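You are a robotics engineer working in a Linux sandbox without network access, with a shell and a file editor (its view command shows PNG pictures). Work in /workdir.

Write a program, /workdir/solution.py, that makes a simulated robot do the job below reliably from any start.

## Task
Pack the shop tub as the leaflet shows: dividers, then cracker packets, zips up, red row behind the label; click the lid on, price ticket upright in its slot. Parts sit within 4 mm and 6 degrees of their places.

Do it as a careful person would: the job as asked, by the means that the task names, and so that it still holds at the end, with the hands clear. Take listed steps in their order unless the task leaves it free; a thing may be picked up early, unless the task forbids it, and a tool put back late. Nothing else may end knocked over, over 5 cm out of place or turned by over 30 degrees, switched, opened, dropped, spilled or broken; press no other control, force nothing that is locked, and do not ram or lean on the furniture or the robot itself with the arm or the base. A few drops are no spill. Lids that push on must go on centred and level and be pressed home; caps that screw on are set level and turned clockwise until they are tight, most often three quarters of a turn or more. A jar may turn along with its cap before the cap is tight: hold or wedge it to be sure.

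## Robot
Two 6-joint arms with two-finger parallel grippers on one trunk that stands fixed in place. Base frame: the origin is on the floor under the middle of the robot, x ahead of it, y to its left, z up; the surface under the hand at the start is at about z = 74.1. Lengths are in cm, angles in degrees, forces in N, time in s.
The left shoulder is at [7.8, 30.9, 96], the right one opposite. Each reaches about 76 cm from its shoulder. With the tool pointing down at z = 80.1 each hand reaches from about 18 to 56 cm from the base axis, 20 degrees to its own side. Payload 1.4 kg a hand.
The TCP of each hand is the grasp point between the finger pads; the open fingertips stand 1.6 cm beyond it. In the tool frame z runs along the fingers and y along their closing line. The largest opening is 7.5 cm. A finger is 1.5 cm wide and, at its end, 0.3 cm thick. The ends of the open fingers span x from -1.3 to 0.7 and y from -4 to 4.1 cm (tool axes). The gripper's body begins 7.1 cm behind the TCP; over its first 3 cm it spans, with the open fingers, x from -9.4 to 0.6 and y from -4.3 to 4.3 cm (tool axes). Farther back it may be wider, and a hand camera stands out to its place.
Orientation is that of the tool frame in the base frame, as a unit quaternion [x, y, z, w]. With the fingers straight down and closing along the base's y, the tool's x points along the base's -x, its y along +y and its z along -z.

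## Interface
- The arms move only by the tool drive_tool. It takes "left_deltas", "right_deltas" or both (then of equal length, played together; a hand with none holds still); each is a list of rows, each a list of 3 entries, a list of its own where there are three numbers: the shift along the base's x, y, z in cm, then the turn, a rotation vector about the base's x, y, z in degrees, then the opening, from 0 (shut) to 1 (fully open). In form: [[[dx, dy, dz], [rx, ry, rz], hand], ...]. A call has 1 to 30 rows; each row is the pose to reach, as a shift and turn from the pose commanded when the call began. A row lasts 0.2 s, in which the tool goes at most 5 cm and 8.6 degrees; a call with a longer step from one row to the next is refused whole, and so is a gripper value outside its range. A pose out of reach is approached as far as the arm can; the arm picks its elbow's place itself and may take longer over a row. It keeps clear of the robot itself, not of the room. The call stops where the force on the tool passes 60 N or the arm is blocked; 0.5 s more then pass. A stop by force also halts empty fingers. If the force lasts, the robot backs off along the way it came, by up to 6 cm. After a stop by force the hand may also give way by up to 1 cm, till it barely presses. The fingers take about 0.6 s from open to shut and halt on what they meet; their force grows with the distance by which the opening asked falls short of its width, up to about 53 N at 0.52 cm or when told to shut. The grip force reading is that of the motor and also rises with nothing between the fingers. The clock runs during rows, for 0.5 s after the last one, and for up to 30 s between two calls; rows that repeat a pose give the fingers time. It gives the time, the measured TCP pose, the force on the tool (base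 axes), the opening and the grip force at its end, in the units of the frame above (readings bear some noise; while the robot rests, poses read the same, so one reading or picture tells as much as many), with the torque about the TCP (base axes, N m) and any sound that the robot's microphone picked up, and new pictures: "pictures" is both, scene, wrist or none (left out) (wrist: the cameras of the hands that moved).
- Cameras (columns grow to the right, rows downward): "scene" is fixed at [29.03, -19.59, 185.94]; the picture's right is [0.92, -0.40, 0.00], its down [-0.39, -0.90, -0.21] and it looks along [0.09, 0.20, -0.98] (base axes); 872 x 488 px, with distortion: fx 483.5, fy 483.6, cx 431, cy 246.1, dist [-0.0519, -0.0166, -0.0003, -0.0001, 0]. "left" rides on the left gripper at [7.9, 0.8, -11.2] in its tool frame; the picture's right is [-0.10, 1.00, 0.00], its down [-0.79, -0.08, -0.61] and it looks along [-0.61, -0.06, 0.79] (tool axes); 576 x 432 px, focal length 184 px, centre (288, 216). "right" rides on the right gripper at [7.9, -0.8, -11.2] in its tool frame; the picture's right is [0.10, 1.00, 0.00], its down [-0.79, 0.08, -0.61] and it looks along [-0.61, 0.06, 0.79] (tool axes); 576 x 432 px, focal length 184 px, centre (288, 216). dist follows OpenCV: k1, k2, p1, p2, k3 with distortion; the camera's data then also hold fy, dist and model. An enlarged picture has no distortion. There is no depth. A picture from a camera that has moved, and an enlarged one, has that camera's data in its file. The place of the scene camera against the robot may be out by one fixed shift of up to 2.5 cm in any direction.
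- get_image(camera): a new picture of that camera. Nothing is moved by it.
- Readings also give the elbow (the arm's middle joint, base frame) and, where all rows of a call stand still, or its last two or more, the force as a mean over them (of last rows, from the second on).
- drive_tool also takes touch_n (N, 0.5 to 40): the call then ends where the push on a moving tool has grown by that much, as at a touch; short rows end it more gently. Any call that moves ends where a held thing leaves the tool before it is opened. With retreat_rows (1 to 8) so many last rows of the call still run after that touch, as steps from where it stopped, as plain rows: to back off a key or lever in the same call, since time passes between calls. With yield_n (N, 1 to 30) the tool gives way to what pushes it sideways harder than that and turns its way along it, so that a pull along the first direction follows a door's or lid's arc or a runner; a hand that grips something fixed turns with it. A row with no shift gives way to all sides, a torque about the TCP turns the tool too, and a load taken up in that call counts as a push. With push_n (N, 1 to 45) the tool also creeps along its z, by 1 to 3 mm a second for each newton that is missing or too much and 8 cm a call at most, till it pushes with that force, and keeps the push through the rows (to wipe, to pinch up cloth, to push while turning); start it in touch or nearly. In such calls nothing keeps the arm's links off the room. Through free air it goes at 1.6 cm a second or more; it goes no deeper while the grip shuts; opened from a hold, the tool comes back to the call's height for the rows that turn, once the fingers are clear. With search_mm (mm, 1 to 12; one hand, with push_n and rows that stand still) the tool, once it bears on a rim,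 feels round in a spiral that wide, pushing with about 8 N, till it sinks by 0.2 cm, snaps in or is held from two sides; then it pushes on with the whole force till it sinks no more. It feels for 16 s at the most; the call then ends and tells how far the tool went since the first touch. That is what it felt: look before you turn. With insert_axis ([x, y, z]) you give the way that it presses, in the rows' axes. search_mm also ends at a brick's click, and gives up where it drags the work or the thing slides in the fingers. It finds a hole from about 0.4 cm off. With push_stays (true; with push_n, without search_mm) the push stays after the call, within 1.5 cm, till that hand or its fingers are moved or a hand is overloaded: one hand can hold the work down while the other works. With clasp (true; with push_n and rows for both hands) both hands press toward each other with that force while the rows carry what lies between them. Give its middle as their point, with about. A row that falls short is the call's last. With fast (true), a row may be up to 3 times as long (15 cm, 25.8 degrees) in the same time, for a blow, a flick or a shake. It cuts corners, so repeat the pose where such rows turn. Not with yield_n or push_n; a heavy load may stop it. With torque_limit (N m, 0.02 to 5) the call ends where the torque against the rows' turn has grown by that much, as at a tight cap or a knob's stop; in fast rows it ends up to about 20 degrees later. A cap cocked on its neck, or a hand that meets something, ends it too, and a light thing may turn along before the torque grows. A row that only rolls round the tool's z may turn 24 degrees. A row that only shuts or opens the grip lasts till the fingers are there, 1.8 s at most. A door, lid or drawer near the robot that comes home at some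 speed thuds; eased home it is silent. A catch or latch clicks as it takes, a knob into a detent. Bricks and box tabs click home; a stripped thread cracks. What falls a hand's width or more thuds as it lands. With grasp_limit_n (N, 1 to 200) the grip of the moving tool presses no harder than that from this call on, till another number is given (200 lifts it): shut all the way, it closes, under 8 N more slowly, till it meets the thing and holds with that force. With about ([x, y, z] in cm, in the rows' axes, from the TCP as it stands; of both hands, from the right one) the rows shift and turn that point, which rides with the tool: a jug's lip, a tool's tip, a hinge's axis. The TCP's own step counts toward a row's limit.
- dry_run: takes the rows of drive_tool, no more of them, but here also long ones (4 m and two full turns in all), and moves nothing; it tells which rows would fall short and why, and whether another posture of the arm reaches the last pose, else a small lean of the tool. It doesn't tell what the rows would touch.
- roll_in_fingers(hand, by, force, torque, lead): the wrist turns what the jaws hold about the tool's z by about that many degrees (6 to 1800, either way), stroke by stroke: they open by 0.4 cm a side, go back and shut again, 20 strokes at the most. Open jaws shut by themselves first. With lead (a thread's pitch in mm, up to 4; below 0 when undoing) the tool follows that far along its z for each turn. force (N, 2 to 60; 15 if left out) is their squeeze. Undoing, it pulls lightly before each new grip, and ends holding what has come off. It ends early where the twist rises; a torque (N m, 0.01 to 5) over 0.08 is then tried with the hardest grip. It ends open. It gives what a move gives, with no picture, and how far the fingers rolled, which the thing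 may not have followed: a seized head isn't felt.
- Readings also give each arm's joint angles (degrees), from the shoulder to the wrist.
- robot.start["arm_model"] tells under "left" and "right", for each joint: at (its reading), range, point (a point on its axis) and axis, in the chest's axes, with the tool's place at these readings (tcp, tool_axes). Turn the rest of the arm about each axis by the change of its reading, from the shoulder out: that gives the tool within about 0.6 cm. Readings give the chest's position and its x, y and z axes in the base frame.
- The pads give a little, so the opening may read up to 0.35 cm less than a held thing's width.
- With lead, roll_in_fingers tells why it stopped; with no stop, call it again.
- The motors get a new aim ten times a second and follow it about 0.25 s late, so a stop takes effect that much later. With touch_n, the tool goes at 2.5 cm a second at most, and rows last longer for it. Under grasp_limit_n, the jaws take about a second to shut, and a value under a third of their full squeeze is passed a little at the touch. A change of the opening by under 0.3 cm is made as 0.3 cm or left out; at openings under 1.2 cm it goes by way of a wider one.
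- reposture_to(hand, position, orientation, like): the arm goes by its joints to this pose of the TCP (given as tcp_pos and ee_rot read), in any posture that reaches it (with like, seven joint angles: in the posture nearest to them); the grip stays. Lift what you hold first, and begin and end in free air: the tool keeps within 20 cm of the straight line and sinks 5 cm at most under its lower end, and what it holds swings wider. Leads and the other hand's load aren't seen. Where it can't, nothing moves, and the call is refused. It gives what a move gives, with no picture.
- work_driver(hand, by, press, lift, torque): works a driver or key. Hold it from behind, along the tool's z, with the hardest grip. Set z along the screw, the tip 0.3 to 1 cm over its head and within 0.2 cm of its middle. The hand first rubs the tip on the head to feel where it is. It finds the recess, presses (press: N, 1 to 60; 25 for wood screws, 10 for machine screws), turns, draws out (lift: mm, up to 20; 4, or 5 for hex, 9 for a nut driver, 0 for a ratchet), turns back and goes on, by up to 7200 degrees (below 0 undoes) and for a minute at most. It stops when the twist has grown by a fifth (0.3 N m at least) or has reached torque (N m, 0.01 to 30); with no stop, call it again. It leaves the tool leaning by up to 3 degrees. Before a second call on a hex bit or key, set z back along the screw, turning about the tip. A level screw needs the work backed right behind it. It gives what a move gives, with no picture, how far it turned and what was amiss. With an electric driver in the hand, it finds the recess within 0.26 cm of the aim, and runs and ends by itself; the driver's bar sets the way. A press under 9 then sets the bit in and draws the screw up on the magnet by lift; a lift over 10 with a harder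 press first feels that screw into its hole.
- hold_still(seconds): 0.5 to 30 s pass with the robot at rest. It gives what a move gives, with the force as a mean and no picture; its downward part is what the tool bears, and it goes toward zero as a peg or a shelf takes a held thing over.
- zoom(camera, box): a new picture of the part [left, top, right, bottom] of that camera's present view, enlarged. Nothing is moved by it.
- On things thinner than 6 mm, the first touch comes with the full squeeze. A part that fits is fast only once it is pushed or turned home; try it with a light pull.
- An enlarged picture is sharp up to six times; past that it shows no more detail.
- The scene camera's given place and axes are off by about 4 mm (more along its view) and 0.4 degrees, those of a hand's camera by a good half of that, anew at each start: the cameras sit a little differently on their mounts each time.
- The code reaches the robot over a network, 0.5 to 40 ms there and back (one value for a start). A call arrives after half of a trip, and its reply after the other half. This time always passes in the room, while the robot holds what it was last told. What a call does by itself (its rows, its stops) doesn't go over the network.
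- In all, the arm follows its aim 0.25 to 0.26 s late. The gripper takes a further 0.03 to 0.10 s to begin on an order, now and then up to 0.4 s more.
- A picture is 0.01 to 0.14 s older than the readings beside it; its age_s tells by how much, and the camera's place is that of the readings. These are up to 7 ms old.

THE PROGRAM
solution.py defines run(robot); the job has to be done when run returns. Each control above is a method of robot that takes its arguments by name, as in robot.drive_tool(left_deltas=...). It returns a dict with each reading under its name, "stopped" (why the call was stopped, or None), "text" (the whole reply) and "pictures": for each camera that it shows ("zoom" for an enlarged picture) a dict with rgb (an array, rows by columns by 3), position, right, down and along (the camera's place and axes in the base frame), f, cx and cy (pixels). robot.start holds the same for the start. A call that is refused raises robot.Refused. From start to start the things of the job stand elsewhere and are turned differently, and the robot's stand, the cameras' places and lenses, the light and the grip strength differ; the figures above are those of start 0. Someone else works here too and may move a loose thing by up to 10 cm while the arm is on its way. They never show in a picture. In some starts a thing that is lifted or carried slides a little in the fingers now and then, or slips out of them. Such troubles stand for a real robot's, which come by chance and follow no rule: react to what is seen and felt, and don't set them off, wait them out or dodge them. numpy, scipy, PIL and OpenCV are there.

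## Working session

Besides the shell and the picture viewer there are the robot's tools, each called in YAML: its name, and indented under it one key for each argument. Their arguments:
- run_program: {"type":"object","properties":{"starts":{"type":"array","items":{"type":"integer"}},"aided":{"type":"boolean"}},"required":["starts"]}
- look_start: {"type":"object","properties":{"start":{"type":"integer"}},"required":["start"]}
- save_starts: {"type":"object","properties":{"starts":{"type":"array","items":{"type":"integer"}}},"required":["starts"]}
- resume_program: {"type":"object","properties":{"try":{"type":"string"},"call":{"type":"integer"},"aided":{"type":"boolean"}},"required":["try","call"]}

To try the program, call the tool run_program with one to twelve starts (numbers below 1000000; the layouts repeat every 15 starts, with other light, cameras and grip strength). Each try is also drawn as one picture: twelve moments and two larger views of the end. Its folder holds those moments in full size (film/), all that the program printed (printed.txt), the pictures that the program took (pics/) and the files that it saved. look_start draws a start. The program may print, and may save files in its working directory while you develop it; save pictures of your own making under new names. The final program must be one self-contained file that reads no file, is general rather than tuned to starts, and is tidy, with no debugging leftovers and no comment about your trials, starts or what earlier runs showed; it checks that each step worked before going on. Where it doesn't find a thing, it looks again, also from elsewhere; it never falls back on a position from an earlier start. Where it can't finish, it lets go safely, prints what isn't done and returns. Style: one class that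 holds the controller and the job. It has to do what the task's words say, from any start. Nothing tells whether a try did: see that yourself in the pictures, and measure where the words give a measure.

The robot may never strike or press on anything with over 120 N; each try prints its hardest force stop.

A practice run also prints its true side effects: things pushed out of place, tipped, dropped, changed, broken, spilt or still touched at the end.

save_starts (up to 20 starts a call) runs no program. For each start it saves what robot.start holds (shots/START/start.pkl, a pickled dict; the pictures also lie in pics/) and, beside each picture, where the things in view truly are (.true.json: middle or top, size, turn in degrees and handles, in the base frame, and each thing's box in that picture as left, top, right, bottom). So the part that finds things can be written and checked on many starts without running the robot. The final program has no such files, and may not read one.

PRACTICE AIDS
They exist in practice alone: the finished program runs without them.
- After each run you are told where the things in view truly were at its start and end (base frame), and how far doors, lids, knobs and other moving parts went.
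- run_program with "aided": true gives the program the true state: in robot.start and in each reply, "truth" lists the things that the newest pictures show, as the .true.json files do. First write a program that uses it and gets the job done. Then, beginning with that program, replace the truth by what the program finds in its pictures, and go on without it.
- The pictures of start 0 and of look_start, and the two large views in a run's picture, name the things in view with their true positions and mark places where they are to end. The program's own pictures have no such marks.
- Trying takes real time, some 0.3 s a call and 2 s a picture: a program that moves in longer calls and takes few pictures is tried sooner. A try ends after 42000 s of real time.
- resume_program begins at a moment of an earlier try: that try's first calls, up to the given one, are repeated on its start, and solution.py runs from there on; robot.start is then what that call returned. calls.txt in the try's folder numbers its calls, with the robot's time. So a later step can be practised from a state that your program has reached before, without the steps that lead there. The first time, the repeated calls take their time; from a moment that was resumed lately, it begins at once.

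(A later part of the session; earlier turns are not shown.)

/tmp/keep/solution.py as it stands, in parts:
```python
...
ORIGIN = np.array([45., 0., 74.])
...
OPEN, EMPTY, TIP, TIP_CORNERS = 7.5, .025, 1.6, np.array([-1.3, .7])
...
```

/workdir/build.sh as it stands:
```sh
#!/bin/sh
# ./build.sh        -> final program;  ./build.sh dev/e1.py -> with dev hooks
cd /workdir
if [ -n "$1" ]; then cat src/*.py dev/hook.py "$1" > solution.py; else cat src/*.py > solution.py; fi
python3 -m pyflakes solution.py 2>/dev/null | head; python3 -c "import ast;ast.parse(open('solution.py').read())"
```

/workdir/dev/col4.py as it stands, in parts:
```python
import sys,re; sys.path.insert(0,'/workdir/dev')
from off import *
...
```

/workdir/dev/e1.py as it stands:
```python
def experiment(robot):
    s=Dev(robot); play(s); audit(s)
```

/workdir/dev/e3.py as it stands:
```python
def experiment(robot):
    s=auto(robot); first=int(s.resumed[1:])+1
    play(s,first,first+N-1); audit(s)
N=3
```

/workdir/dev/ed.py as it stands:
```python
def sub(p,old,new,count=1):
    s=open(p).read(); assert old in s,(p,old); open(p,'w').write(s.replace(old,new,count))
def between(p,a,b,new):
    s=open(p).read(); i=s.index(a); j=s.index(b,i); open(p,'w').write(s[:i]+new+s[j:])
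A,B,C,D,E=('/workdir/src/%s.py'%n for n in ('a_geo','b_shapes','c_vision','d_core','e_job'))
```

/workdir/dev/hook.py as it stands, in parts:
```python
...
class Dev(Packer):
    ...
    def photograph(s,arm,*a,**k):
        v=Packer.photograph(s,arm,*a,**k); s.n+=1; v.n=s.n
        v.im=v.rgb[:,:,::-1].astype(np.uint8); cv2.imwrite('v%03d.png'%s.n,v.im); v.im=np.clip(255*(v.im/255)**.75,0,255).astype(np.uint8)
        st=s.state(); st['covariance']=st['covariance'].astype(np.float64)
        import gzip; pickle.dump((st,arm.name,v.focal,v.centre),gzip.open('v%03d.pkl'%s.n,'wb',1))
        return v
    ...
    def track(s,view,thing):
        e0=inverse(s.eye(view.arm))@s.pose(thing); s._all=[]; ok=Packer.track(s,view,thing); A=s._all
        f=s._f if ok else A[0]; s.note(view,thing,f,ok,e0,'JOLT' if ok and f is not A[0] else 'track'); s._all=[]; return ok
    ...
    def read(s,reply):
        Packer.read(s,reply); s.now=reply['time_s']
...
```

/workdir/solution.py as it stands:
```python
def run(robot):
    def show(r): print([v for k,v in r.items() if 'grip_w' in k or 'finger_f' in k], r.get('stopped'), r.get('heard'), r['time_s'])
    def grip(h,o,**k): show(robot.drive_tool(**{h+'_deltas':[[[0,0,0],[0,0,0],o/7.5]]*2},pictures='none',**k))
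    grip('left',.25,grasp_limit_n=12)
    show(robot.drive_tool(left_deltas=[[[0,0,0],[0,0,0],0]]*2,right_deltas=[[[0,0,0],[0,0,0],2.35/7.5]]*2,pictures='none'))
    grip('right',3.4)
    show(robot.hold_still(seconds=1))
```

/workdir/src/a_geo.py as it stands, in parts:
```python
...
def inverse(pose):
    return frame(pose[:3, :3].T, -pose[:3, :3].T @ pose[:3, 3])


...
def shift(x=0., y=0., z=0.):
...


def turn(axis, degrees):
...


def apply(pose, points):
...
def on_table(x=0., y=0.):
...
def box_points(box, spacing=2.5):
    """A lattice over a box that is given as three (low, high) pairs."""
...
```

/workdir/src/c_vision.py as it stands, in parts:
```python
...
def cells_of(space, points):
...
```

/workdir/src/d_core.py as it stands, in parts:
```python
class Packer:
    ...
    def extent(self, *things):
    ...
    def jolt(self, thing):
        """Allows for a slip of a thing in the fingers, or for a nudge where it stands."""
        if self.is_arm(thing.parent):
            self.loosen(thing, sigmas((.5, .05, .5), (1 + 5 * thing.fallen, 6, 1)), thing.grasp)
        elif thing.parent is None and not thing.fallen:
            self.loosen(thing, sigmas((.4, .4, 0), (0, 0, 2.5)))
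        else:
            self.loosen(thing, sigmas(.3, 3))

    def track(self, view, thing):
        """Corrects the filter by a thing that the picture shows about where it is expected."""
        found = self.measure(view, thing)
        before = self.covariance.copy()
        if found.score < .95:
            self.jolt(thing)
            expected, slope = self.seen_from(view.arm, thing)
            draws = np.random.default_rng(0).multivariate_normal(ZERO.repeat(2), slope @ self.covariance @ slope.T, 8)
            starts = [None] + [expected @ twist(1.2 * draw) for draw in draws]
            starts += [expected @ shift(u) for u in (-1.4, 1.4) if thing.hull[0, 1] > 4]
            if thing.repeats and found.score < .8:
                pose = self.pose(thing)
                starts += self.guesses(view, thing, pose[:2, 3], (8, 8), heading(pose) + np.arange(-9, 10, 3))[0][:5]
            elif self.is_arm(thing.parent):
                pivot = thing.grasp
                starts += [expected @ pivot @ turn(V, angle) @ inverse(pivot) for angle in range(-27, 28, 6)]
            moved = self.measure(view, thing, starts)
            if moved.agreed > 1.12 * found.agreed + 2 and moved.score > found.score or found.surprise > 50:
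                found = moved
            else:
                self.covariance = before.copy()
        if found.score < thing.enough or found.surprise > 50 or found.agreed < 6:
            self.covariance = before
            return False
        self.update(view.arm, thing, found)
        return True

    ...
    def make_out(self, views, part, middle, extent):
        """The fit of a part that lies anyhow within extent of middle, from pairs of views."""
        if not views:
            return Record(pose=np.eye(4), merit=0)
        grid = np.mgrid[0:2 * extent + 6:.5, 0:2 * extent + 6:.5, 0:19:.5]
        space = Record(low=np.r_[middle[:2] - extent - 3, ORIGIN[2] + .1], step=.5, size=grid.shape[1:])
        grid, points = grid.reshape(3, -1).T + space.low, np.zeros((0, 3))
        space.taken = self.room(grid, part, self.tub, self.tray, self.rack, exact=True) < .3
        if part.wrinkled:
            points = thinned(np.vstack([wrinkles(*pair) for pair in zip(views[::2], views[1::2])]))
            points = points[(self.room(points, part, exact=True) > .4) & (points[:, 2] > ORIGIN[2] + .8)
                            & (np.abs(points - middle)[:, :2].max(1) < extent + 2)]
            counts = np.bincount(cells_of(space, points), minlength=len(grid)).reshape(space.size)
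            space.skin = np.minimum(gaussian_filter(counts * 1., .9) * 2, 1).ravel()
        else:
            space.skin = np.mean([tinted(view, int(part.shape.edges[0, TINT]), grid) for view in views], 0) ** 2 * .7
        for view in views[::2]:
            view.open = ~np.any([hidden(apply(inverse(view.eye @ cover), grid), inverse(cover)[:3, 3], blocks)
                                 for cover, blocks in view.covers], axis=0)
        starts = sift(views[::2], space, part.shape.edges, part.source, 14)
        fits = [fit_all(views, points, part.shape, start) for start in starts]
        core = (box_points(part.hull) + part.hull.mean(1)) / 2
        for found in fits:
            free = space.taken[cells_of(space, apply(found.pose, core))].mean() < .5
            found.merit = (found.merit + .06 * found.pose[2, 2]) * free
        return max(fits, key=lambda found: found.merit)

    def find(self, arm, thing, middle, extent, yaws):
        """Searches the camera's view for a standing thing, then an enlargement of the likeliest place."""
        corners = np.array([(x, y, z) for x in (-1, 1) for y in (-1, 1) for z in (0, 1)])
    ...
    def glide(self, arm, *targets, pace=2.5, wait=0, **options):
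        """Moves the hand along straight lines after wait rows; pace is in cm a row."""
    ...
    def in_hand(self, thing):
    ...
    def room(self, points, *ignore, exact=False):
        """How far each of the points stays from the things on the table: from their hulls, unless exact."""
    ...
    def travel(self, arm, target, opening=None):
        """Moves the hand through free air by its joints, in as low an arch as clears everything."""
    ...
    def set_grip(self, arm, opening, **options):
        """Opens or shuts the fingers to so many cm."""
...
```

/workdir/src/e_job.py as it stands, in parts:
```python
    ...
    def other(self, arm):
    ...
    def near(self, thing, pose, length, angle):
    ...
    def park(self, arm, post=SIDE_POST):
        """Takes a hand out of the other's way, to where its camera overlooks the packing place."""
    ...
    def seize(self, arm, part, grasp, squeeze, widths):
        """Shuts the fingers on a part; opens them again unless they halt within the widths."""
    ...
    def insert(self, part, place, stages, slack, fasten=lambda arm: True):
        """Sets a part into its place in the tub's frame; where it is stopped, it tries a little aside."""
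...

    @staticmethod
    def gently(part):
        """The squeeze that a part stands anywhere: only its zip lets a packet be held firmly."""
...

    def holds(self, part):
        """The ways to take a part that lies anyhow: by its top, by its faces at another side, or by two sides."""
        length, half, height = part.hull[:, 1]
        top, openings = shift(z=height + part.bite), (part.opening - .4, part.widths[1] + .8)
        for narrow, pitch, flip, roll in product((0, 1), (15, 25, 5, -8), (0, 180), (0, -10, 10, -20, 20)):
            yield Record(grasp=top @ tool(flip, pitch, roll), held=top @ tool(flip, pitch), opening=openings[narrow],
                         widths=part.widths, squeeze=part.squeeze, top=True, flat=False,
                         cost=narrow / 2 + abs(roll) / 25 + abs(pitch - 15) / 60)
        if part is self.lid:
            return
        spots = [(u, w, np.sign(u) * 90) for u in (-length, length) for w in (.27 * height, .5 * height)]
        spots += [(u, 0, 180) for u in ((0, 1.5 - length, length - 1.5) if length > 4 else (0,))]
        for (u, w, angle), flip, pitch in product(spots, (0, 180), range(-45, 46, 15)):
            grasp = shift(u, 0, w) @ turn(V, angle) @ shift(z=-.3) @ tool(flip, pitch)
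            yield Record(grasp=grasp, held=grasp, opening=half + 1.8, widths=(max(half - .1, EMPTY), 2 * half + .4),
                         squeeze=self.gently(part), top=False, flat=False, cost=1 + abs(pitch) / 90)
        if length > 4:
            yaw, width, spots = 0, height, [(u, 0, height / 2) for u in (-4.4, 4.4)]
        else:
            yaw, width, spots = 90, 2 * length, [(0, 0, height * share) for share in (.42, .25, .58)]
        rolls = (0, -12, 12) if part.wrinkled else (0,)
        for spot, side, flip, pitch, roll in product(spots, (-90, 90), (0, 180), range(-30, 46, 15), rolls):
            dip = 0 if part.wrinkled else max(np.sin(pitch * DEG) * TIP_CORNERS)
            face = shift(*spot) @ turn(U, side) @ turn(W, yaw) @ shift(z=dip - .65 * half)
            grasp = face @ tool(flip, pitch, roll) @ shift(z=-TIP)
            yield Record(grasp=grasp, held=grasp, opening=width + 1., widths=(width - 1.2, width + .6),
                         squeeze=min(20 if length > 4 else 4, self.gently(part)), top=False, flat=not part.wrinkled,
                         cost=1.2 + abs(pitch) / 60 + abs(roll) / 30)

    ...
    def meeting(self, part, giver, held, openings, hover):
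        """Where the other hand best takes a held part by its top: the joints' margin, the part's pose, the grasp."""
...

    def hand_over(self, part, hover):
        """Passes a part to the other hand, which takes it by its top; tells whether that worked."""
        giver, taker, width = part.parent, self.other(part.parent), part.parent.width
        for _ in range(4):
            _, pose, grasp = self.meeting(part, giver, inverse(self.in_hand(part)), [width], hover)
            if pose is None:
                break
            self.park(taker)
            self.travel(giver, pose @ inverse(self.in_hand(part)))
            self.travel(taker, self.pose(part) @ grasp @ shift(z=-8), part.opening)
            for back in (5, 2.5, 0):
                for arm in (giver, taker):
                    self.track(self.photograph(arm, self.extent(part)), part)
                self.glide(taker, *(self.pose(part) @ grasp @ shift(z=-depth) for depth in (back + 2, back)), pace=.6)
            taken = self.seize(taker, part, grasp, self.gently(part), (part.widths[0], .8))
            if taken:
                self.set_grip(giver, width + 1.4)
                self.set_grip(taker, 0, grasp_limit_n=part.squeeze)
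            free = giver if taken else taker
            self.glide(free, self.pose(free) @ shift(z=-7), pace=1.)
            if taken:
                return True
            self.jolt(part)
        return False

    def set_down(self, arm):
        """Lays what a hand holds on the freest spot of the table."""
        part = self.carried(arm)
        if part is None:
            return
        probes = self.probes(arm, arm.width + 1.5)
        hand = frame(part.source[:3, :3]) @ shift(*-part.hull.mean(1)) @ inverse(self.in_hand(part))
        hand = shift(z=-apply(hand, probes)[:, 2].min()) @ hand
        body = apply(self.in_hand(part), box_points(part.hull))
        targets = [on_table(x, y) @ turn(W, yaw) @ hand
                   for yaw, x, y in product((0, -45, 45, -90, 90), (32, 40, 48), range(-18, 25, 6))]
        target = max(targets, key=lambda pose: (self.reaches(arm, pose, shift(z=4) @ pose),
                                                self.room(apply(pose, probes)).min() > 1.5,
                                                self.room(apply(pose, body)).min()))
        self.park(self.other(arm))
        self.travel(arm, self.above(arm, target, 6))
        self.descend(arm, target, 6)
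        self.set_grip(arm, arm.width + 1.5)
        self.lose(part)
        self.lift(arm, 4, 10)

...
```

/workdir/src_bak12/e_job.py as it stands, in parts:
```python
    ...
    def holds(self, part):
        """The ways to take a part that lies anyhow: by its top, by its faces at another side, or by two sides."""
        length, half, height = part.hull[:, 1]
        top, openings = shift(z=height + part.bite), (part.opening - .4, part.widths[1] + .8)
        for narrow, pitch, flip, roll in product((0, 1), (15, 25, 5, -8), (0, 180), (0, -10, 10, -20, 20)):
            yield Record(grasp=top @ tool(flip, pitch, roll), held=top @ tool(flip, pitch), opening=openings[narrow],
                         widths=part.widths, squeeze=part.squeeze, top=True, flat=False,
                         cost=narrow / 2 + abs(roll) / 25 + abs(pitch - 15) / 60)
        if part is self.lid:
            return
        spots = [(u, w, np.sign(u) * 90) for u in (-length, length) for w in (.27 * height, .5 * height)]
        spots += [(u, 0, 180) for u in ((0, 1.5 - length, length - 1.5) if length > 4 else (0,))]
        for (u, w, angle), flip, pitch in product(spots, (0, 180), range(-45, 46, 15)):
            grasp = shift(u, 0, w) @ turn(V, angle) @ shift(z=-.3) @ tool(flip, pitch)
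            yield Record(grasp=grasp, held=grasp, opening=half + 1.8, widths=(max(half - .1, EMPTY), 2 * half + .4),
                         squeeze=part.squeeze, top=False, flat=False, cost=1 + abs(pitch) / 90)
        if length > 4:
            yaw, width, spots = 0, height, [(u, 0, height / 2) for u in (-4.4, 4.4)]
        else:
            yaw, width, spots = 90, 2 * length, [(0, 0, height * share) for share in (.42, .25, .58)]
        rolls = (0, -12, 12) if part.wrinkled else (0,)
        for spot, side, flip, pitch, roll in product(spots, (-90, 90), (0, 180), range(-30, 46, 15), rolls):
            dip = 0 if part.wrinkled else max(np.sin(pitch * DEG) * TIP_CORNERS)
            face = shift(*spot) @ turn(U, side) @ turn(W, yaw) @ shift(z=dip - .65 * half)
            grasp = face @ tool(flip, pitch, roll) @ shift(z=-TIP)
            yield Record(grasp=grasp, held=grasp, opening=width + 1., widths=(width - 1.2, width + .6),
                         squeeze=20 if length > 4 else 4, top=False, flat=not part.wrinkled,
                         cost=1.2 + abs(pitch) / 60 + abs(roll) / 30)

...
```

```bash
cd /workdir && cat > /tmp/e.py <<'EOF'
import sys; sys.path.insert(0,'/workdir/dev')
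from ed import *
between(E,"    @staticmethod\n    def gently","    def holds(","")
sub(E,"squeeze=self.gently(part), top=False","squeeze=2 if part.wrinkled else part.squeeze, top=False")
sub(E,"squeeze=min(20 if length > 4 else 4, self.gently(part)), top=False","squeeze=20 if length > 4 else 4, top=False")
sub(E,"cost=1.2 + abs(pitch) / 60 + abs(roll) / 30)","cost=1.2 + abs(pitch) / 60 + abs(roll) / 30 + abs(spot[2] - spots[0][2]) / 2)")
between(E,"    def hand_over(","    def set_down(",'''    def swap(self, giver, taker):
        """Opens one hand as the other shuts: a packet that both squeeze at once has its crackers broken."""
        self.set_grip(taker, .3)
        giver.grip, taker.grip = (giver.width + .5) / OPEN, 0.
        rows = {arm.name + '_deltas': [[[0, 0, 0], [0, 0, 0], arm.grip]] * 2 for arm in self.arms}
        self.read(self.robot.drive_tool(**rows, pictures='none'))

    def hand_over(self, part, hover):
        """Passes a part to the other hand, which takes it by its top; tells whether that worked."""
        giver, taker = part.parent, self.other(part.parent)
        for _ in range(5):
            width, seen = giver.width, 0
            _, pose, grasp = self.meeting(part, giver, inverse(self.in_hand(part)), [width], hover)
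            if pose is None:
                break
            self.park(taker)
            self.travel(giver, pose @ inverse(self.in_hand(part)))
            self.track(self.photograph(giver, self.extent(part), 4.), part)
            if not self.near(part, pose, 2, 15):
                continue
            self.travel(taker, self.pose(part) @ grasp @ shift(z=-8), part.opening)
            for back in (5, 2.5, 0):
                seen += sum(self.track(self.photograph(arm, self.extent(part)), part) for arm in (giver, taker))
                self.glide(taker, *(self.pose(part) @ grasp @ shift(z=-depth) for depth in (back + 2, back)), pace=.6)
            if seen and part.wrinkled and width < 4.95:
                self.swap(giver, taker)
            taken = seen and self.seize(taker, part, grasp, part.squeeze, (part.widths[0], .8))
            if taken:
                self.set_grip(giver, width + 1.4)
            free = giver if taken else taker
            self.glide(free, self.pose(free) @ shift(z=-7), pace=1.)
            if taken:
                part.source = on_table(*pose[:2, 3])
                return True
            self.jolt(part)
        return False

''')
sub(E,"for yaw, x, y in product((0, -45, 45, -90, 90), (32, 40, 48)","for yaw, x, y in product(range(0, 360, 45), (32, 40, 48)")
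sub(D,"(1 + 5 * thing.fallen, 6, 1)), thing.grasp)","(6, 25, 1) if thing.fallen else (1, 6, 1)), thing.grasp)")
sub(D,"""                pivot = thing.grasp
                starts += [expected @ pivot @ turn(V, angle) @ inverse(pivot) for angle in range(-27, 28, 6)]
""","""                pivot, most = thing.grasp, 99 if thing.fallen else 27
                starts += [expected @ pivot @ turn(V, angle) @ inverse(pivot) for angle in range(-most, most + 1, 6)]
""")
between(D,"        core = (box_points(part.hull) + part.hull.mean(1)) / 2","        return max(fits, key=lambda found: found.merit)",'''        core = (box_points(part.hull) + part.hull.mean(1)) / 2
        for found in fits:
            body, upward = apply(found.pose, box_points(part.hull, 1.)), found.pose[2, :3]
            free = space.taken[cells_of(space, apply(found.pose, core))].mean() < .5
            lying = body[:, 2].min() < ORIGIN[2] + 1.2 and np.abs(upward).max() > .92
            supported = lying or self.room(body, part, exact=True).min() < 1.2
            found.merit = (found.merit + .06 * upward[2]) * free * (1 if supported else .5)
''')
EOF
python3 /tmp/e.py; rm -rf runs/08[2-8]_*; ./build.sh dev/e6.py; python3 dev/lint.py
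```

```text
once ['__init__', 'run']
vantage unused {'self'}
bearing unused {'self'}
height unused {'self'}
undefined {'exact', 'wait', 'trouble', 'pace'}
1948 lines
```

resume_program:
  try: "068_start143"
  call: 292
  aided: true

```text
start 143: the program ran to its end; ended at 657 s after 98 calls; force stops 0; side effects: none; picture: runs/089_start143/film.png
truly, at the start (base frame, cm): shop tub middle [53.6, -8.3, 78.6], turned -115.0 degrees; red cracker packet middle [47.3, -33.0, 78.6], turned -92.0 degrees; red cracker packet middle [57.4, -26.5, 78.6], turned -92.0 degrees; red cracker packet middle [42.2, -39.7, 78.6], turned -92.0 degrees; orange cracker packet middle [42.8, -25.9, 78.6], turned -92.0 degrees; orange cracker packet middle [56.8, -40.3, 78.6], turned -92.0 degrees; orange cracker packet middle [52.2, -33.2, 78.6], turned -92.0 degrees; green cracker packet middle [52.5, -26.3, 78.6], turned -92.0 degrees; green cracker packet middle [42.5, -32.8, 78.6], turned -92.0 degrees; green cracker packet middle [51.9, -40.1, 78.6], turned -92.0 degrees; white cracker packet middle [57.1, -33.4, 78.6], turned -92.0 degrees; white cracker packet middle [47.6, -26.1, 78.6], turned -92.0 degrees; white cracker packet middle [47.0, -39.9, 78.6], turned -92.0 degrees; short divider middle [55.2, 31.1, 77.0], turned -123.0 degrees; short divider middle [57.3, 29.7, 77.0], turned -123.0 degrees; long divider middle [59.4, 28.3, 77.0], turned -123.0 degrees
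truly, at the end (base frame, cm): shop tub middle [37.1, -0.6, 78.6], turned -90.0 degrees; red cracker packet middle [32.7, 5.5, 78.4], turned -90.0 degrees; red cracker packet middle [57.4, -26.5, 78.6], turned -92.0 degrees; red cracker packet middle [32.7, -0.7, 78.4], turned -90.0 degrees; orange cracker packet middle [32.6, -6.9, 78.4], turned -90.0 degrees; orange cracker packet middle [56.8, -40.3, 78.6], turned -92.0 degrees; orange cracker packet middle [35.5, -6.7, 78.4], turned 90.0 degrees; green cracker packet middle [52.5, -26.3, 78.6], turned -92.0 degrees; green cracker packet middle [42.5, -32.8, 78.6], turned -92.0 degrees; green cracker packet middle [51.9, -40.1, 78.6], turned -92.0 degrees; white cracker packet middle [57.1, -33.4, 78.6], turned -92.0 degrees; white cracker packet middle [47.6, -26.1, 78.6], turned -92.0 degrees; white cracker packet middle [47.0, -39.9, 78.6], turned -92.0 degrees; short divider middle [37.2, -3.7, 76.8], turned 180.0 degrees; short divider middle [37.2, 2.6, 76.8], turned 180.0 degrees; long divider middle [40.1, -0.6, 76.8], turned 90.0 degrees
resume (np.float64(0.0), '068_start143', 'slip292')

AUDIT pac12 39.28 y2 t0; div3 0.19 y0 t2;
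real 240 s
```

resume_program:
  try: "068_start150"
  call: 208
  aided: true

```text
start 150: the program ran to its end; ended at 570 s after 100 calls; force stops 0; side effects: none; picture: runs/090_start150/film.png
truly, at the start (base frame, cm): shop tub middle [52.2, 3.5, 78.8], turned -78.0 degrees; red cracker packet middle [49.8, -26.6, 78.8], turned -62.0 degrees; red cracker packet middle [55.0, -16.4, 78.8], turned -62.0 degrees; red cracker packet middle [48.8, -34.6, 78.8], turned -62.0 degrees; orange cracker packet middle [42.7, -22.9, 78.8], turned -62.0 degrees; orange cracker packet middle [61.1, -28.1, 78.8], turned -62.0 degrees; orange cracker packet middle [53.9, -24.4, 78.8], turned -62.0 degrees; green cracker packet middle [50.9, -18.6, 78.8], turned -62.0 degrees; green cracker packet middle [45.7, -28.7, 78.8], turned -62.0 degrees; green cracker packet middle [57.0, -30.3, 78.8], turned -62.0 degrees; white cracker packet middle [58.0, -22.3, 78.8], turned -62.0 degrees; white cracker packet middle [46.8, -20.8, 78.8], turned -62.0 degrees; white cracker packet middle [52.9, -32.4, 78.8], turned -62.0 degrees; short divider middle [42.7, 33.9, 77.2], turned -127.0 degrees; short divider middle [44.6, 32.5, 77.2], turned -127.0 degrees; long divider middle [46.5, 31.0, 77.2], turned -127.0 degrees
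truly, at the end (base frame, cm): shop tub middle [38.7, -0.8, 78.8], turned -89.0 degrees; red cracker packet middle [34.5, -0.8, 78.6], turned 91.0 degrees; red cracker packet middle [55.0, -16.4, 78.8], turned -62.0 degrees; red cracker packet middle [34.5, -6.9, 78.6], turned 91.0 degrees; orange cracker packet middle [42.7, -22.9, 78.8], turned -62.0 degrees; orange cracker packet middle [61.1, -28.1, 78.8], turned -62.0 degrees; orange cracker packet middle [53.9, -24.4, 78.8], turned -62.0 degrees; green cracker packet middle [50.9, -18.6, 78.8], turned -62.0 degrees; green cracker packet middle [45.7, -28.7, 78.8], turned -62.0 degrees; green cracker packet middle [57.0, -30.3, 78.8], turned -62.0 degrees; white cracker packet middle [58.0, -22.3, 78.8], turned -62.0 degrees; white cracker packet middle [46.8, -20.8, 78.8], turned -62.0 degrees; white cracker packet middle [52.9, -32.4, 78.8], turned -62.0 degrees; short divider middle [38.8, -3.8, 77.0], turned -179.0 degrees; short divider middle [38.7, 2.1, 77.0], turned -179.0 degrees; long divider middle [41.5, -0.8, 77.0], turned 91.0 degrees
resume (np.float64(0.0), '068_start150', 'slip208')

AUDIT pac12 33.23 y27 t0; div3 0.12 y0 t0;
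real 280 s
```

resume_program:
  try: "068_start160"
  call: 253
  aided: true

```text
start 160: the program ran to its end; ended at 496 s after 61 calls; force stops 0; side effects: none; picture: runs/091_start160/film.png
truly, at the start (base frame, cm): shop tub middle [55.3, -2.6, 79.5], turned -88.0 degrees; red cracker packet middle [49.8, -26.5, 79.5], turned -92.0 degrees; red cracker packet middle [59.4, -20.2, 79.5], turned -92.0 degrees; red cracker packet middle [44.9, -33.0, 79.5], turned -92.0 degrees; orange cracker packet middle [45.4, -19.7, 79.5], turned -92.0 degrees; orange cracker packet middle [58.9, -33.5, 79.5], turned -92.0 degrees; orange cracker packet middle [54.5, -26.7, 79.5], turned -92.0 degrees; green cracker packet middle [54.7, -20.1, 79.5], turned -92.0 degrees; green cracker packet middle [45.2, -26.4, 79.5], turned -92.0 degrees; green cracker packet middle [54.3, -33.3, 79.5], turned -92.0 degrees; white cracker packet middle [59.2, -26.8, 79.5], turned -92.0 degrees; white cracker packet middle [50.1, -19.9, 79.5], turned -92.0 degrees; white cracker packet middle [49.6, -33.1, 79.5], turned -92.0 degrees; short divider middle [45.1, 32.4, 77.9], turned -76.0 degrees; short divider middle [47.5, 33.0, 77.9], turned -76.0 degrees; long divider middle [49.8, 33.5, 77.9], turned -76.0 degrees
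truly, at the end (base frame, cm): shop tub middle [39.1, -0.8, 79.5], turned -90.0 degrees; red cracker packet middle [34.8, -0.8, 79.3], turned -90.0 degrees; red cracker packet middle [34.8, 5.3, 79.3], turned -90.0 degrees; red cracker packet middle [34.9, -6.8, 79.3], turned -90.0 degrees; orange cracker packet middle [45.4, -19.7, 79.5], turned -92.0 degrees; orange cracker packet middle [58.9, -33.5, 79.5], turned -92.0 degrees; orange cracker packet middle [54.5, -26.7, 79.5], turned -92.0 degrees; green cracker packet middle [54.7, -20.1, 79.5], turned -92.0 degrees; green cracker packet middle [45.2, -26.4, 79.5], turned -92.0 degrees; green cracker packet middle [54.3, -33.3, 79.5], turned -92.0 degrees; white cracker packet middle [59.2, -26.8, 79.5], turned -92.0 degrees; white cracker packet middle [50.1, -19.9, 79.5], turned -92.0 degrees; white cracker packet middle [49.6, -33.1, 79.5], turned -92.0 degrees; short divider middle [39.0, -3.8, 77.8], turned 0.0 degrees; short divider middle [39.1, 2.2, 77.8], turned 0.0 degrees; long divider middle [41.9, -0.7, 77.8], turned -91.0 degrees
resume (np.float64(95.87999999999998), '064_start124', 's08')
8:95s FAIL
AUDIT pac12 34.87 y2 t0; div3 0.16 y1 t1;
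real 113 s
```

```bash
cd /workdir && head -5 runs/091_start160/log.txt | cut -c1-200; sed -n '250,256p' runs/091_start160/calls.txt; sed -n '250,256p' runs/068_start160/calls.txt; ls runs/068_start160/slip*
```

```text
resume (np.float64(95.87999999999998), '064_start124', 's08')
=== STEP 8 red packet
t401.4 r [32.88 -0.56 88.8 ] err [ 0.14  0.21 -0.05 -0.07 -0.19 -0.23] w 1.51 F [0.3 1.5 1.1]   thud
  v120 r track tub FAIL sc 0.01 n 1 sur 0.0 d [-0.01  0.03  0.01  0.03  0.02 -0.01] f 316
  v121 r cand 1.0s [ 40.12   1.02  74.01 -88.49] tub ok sc 0.34 n 58 sur 0.0 d [0. 0. 0. 0. 0. 0.] f 184
250 390.9 s drive_tool
251 392.9 s drive_tool
252 394.7 s drive_tool
253 398.9 s drive_tool
254 401.4 s drive_tool
255 401.4 s zoom
256 402.2 s zoom
250 390.9 s drive_tool
251 392.9 s drive_tool
252 394.7 s drive_tool
253 396.3 s drive_tool
254 399.5 s drive_tool
255 402.5 s drive_tool
256 403.2 s drive_tool
runs/068_start160/slip253.pkl
runs/068_start160/slip578.pkl
```

```bash
cd /workdir && rm -rf runs/089_* runs/09[01]_*; ./build.sh dev/e3.py
```

```text
(no output)
```

resume_program:
  try: "068_start145"
  call: 543
  aided: true

```text
start 145: the program ran to its end; ended at 982 s after 94 calls; force stops 0; side effects: none; picture: runs/092_start145/film.png
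truly, at the start (base frame, cm): shop tub middle [55.3, -2.6, 79.5], turned -88.0 degrees; red cracker packet middle [49.8, -26.5, 79.5], turned -92.0 degrees; red cracker packet middle [59.4, -20.2, 79.5], turned -92.0 degrees; red cracker packet middle [44.9, -33.0, 79.5], turned -92.0 degrees; orange cracker packet middle [45.4, -19.7, 79.5], turned -92.0 degrees; orange cracker packet middle [58.9, -33.5, 79.5], turned -92.0 degrees; orange cracker packet middle [54.5, -26.7, 79.5], turned -92.0 degrees; green cracker packet middle [54.7, -20.1, 79.5], turned -92.0 degrees; green cracker packet middle [45.2, -26.4, 79.5], turned -92.0 degrees; green cracker packet middle [54.3, -33.3, 79.5], turned -92.0 degrees; white cracker packet middle [59.2, -26.8, 79.5], turned -92.0 degrees; white cracker packet middle [50.1, -19.9, 79.5], turned -92.0 degrees; white cracker packet middle [49.6, -33.1, 79.5], turned -92.0 degrees; short divider middle [45.1, 32.4, 77.9], turned -76.0 degrees; short divider middle [47.5, 33.0, 77.9], turned -76.0 degrees; long divider middle [49.8, 33.5, 77.9], turned -76.0 degrees
truly, at the end (base frame, cm): shop tub middle [36.7, 0.2, 79.5], turned -90.0 degrees; red cracker packet middle [32.4, 0.0, 79.3], turned -90.0 degrees; red cracker packet middle [32.4, -5.7, 79.3], turned -90.0 degrees; orange cracker packet middle [35.3, -5.9, 79.3], turned -90.0 degrees; green cracker packet middle [38.2, -5.8, 79.3], turned -90.0 degrees; white cracker packet middle [41.0, -5.8, 79.3], turned -90.0 degrees; short divider middle [36.7, -2.8, 77.8], turned 0.0 degrees; long divider middle [39.5, 0.2, 77.8], turned -90.0 degrees; long divider middle [36.7, 0.2, 77.8], turned -90.0 degrees; long divider middle [33.8, 0.2, 77.8], turned -90.0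 degrees; price ticket middle [36.7, 0.3, 87.5], turned -90.0 degrees; shop tub lid middle [36.7, 0.2, 84.9], turned 90.0 degrees; bag rack middle [52.1, -26.6, 76.5], turned -92.0 degrees; divider stand middle [42.5, 32.5, 75.7], turned -76.0 degrees; tub leaflet middle [75.9, -3.0, 88.0], turned -88.0 degrees
resume (np.float64(0.20000000000000284), '068_start145', 's18')
done t 982 pics 272
AUDIT pac12 0.29 y1 t0; div5 0.16 y0 t0; tic1 0.21 y0 t0; lid1 0.21 y0 t0;
real 191 s
```

```bash
cd /workdir && rm -rf runs/092_*/pics runs/092_*/v[0-9]* runs/068_*/o[0-9]*; ./build.sh dev/e6.py; du -sh runs
```

```text
1.8G	runs
```

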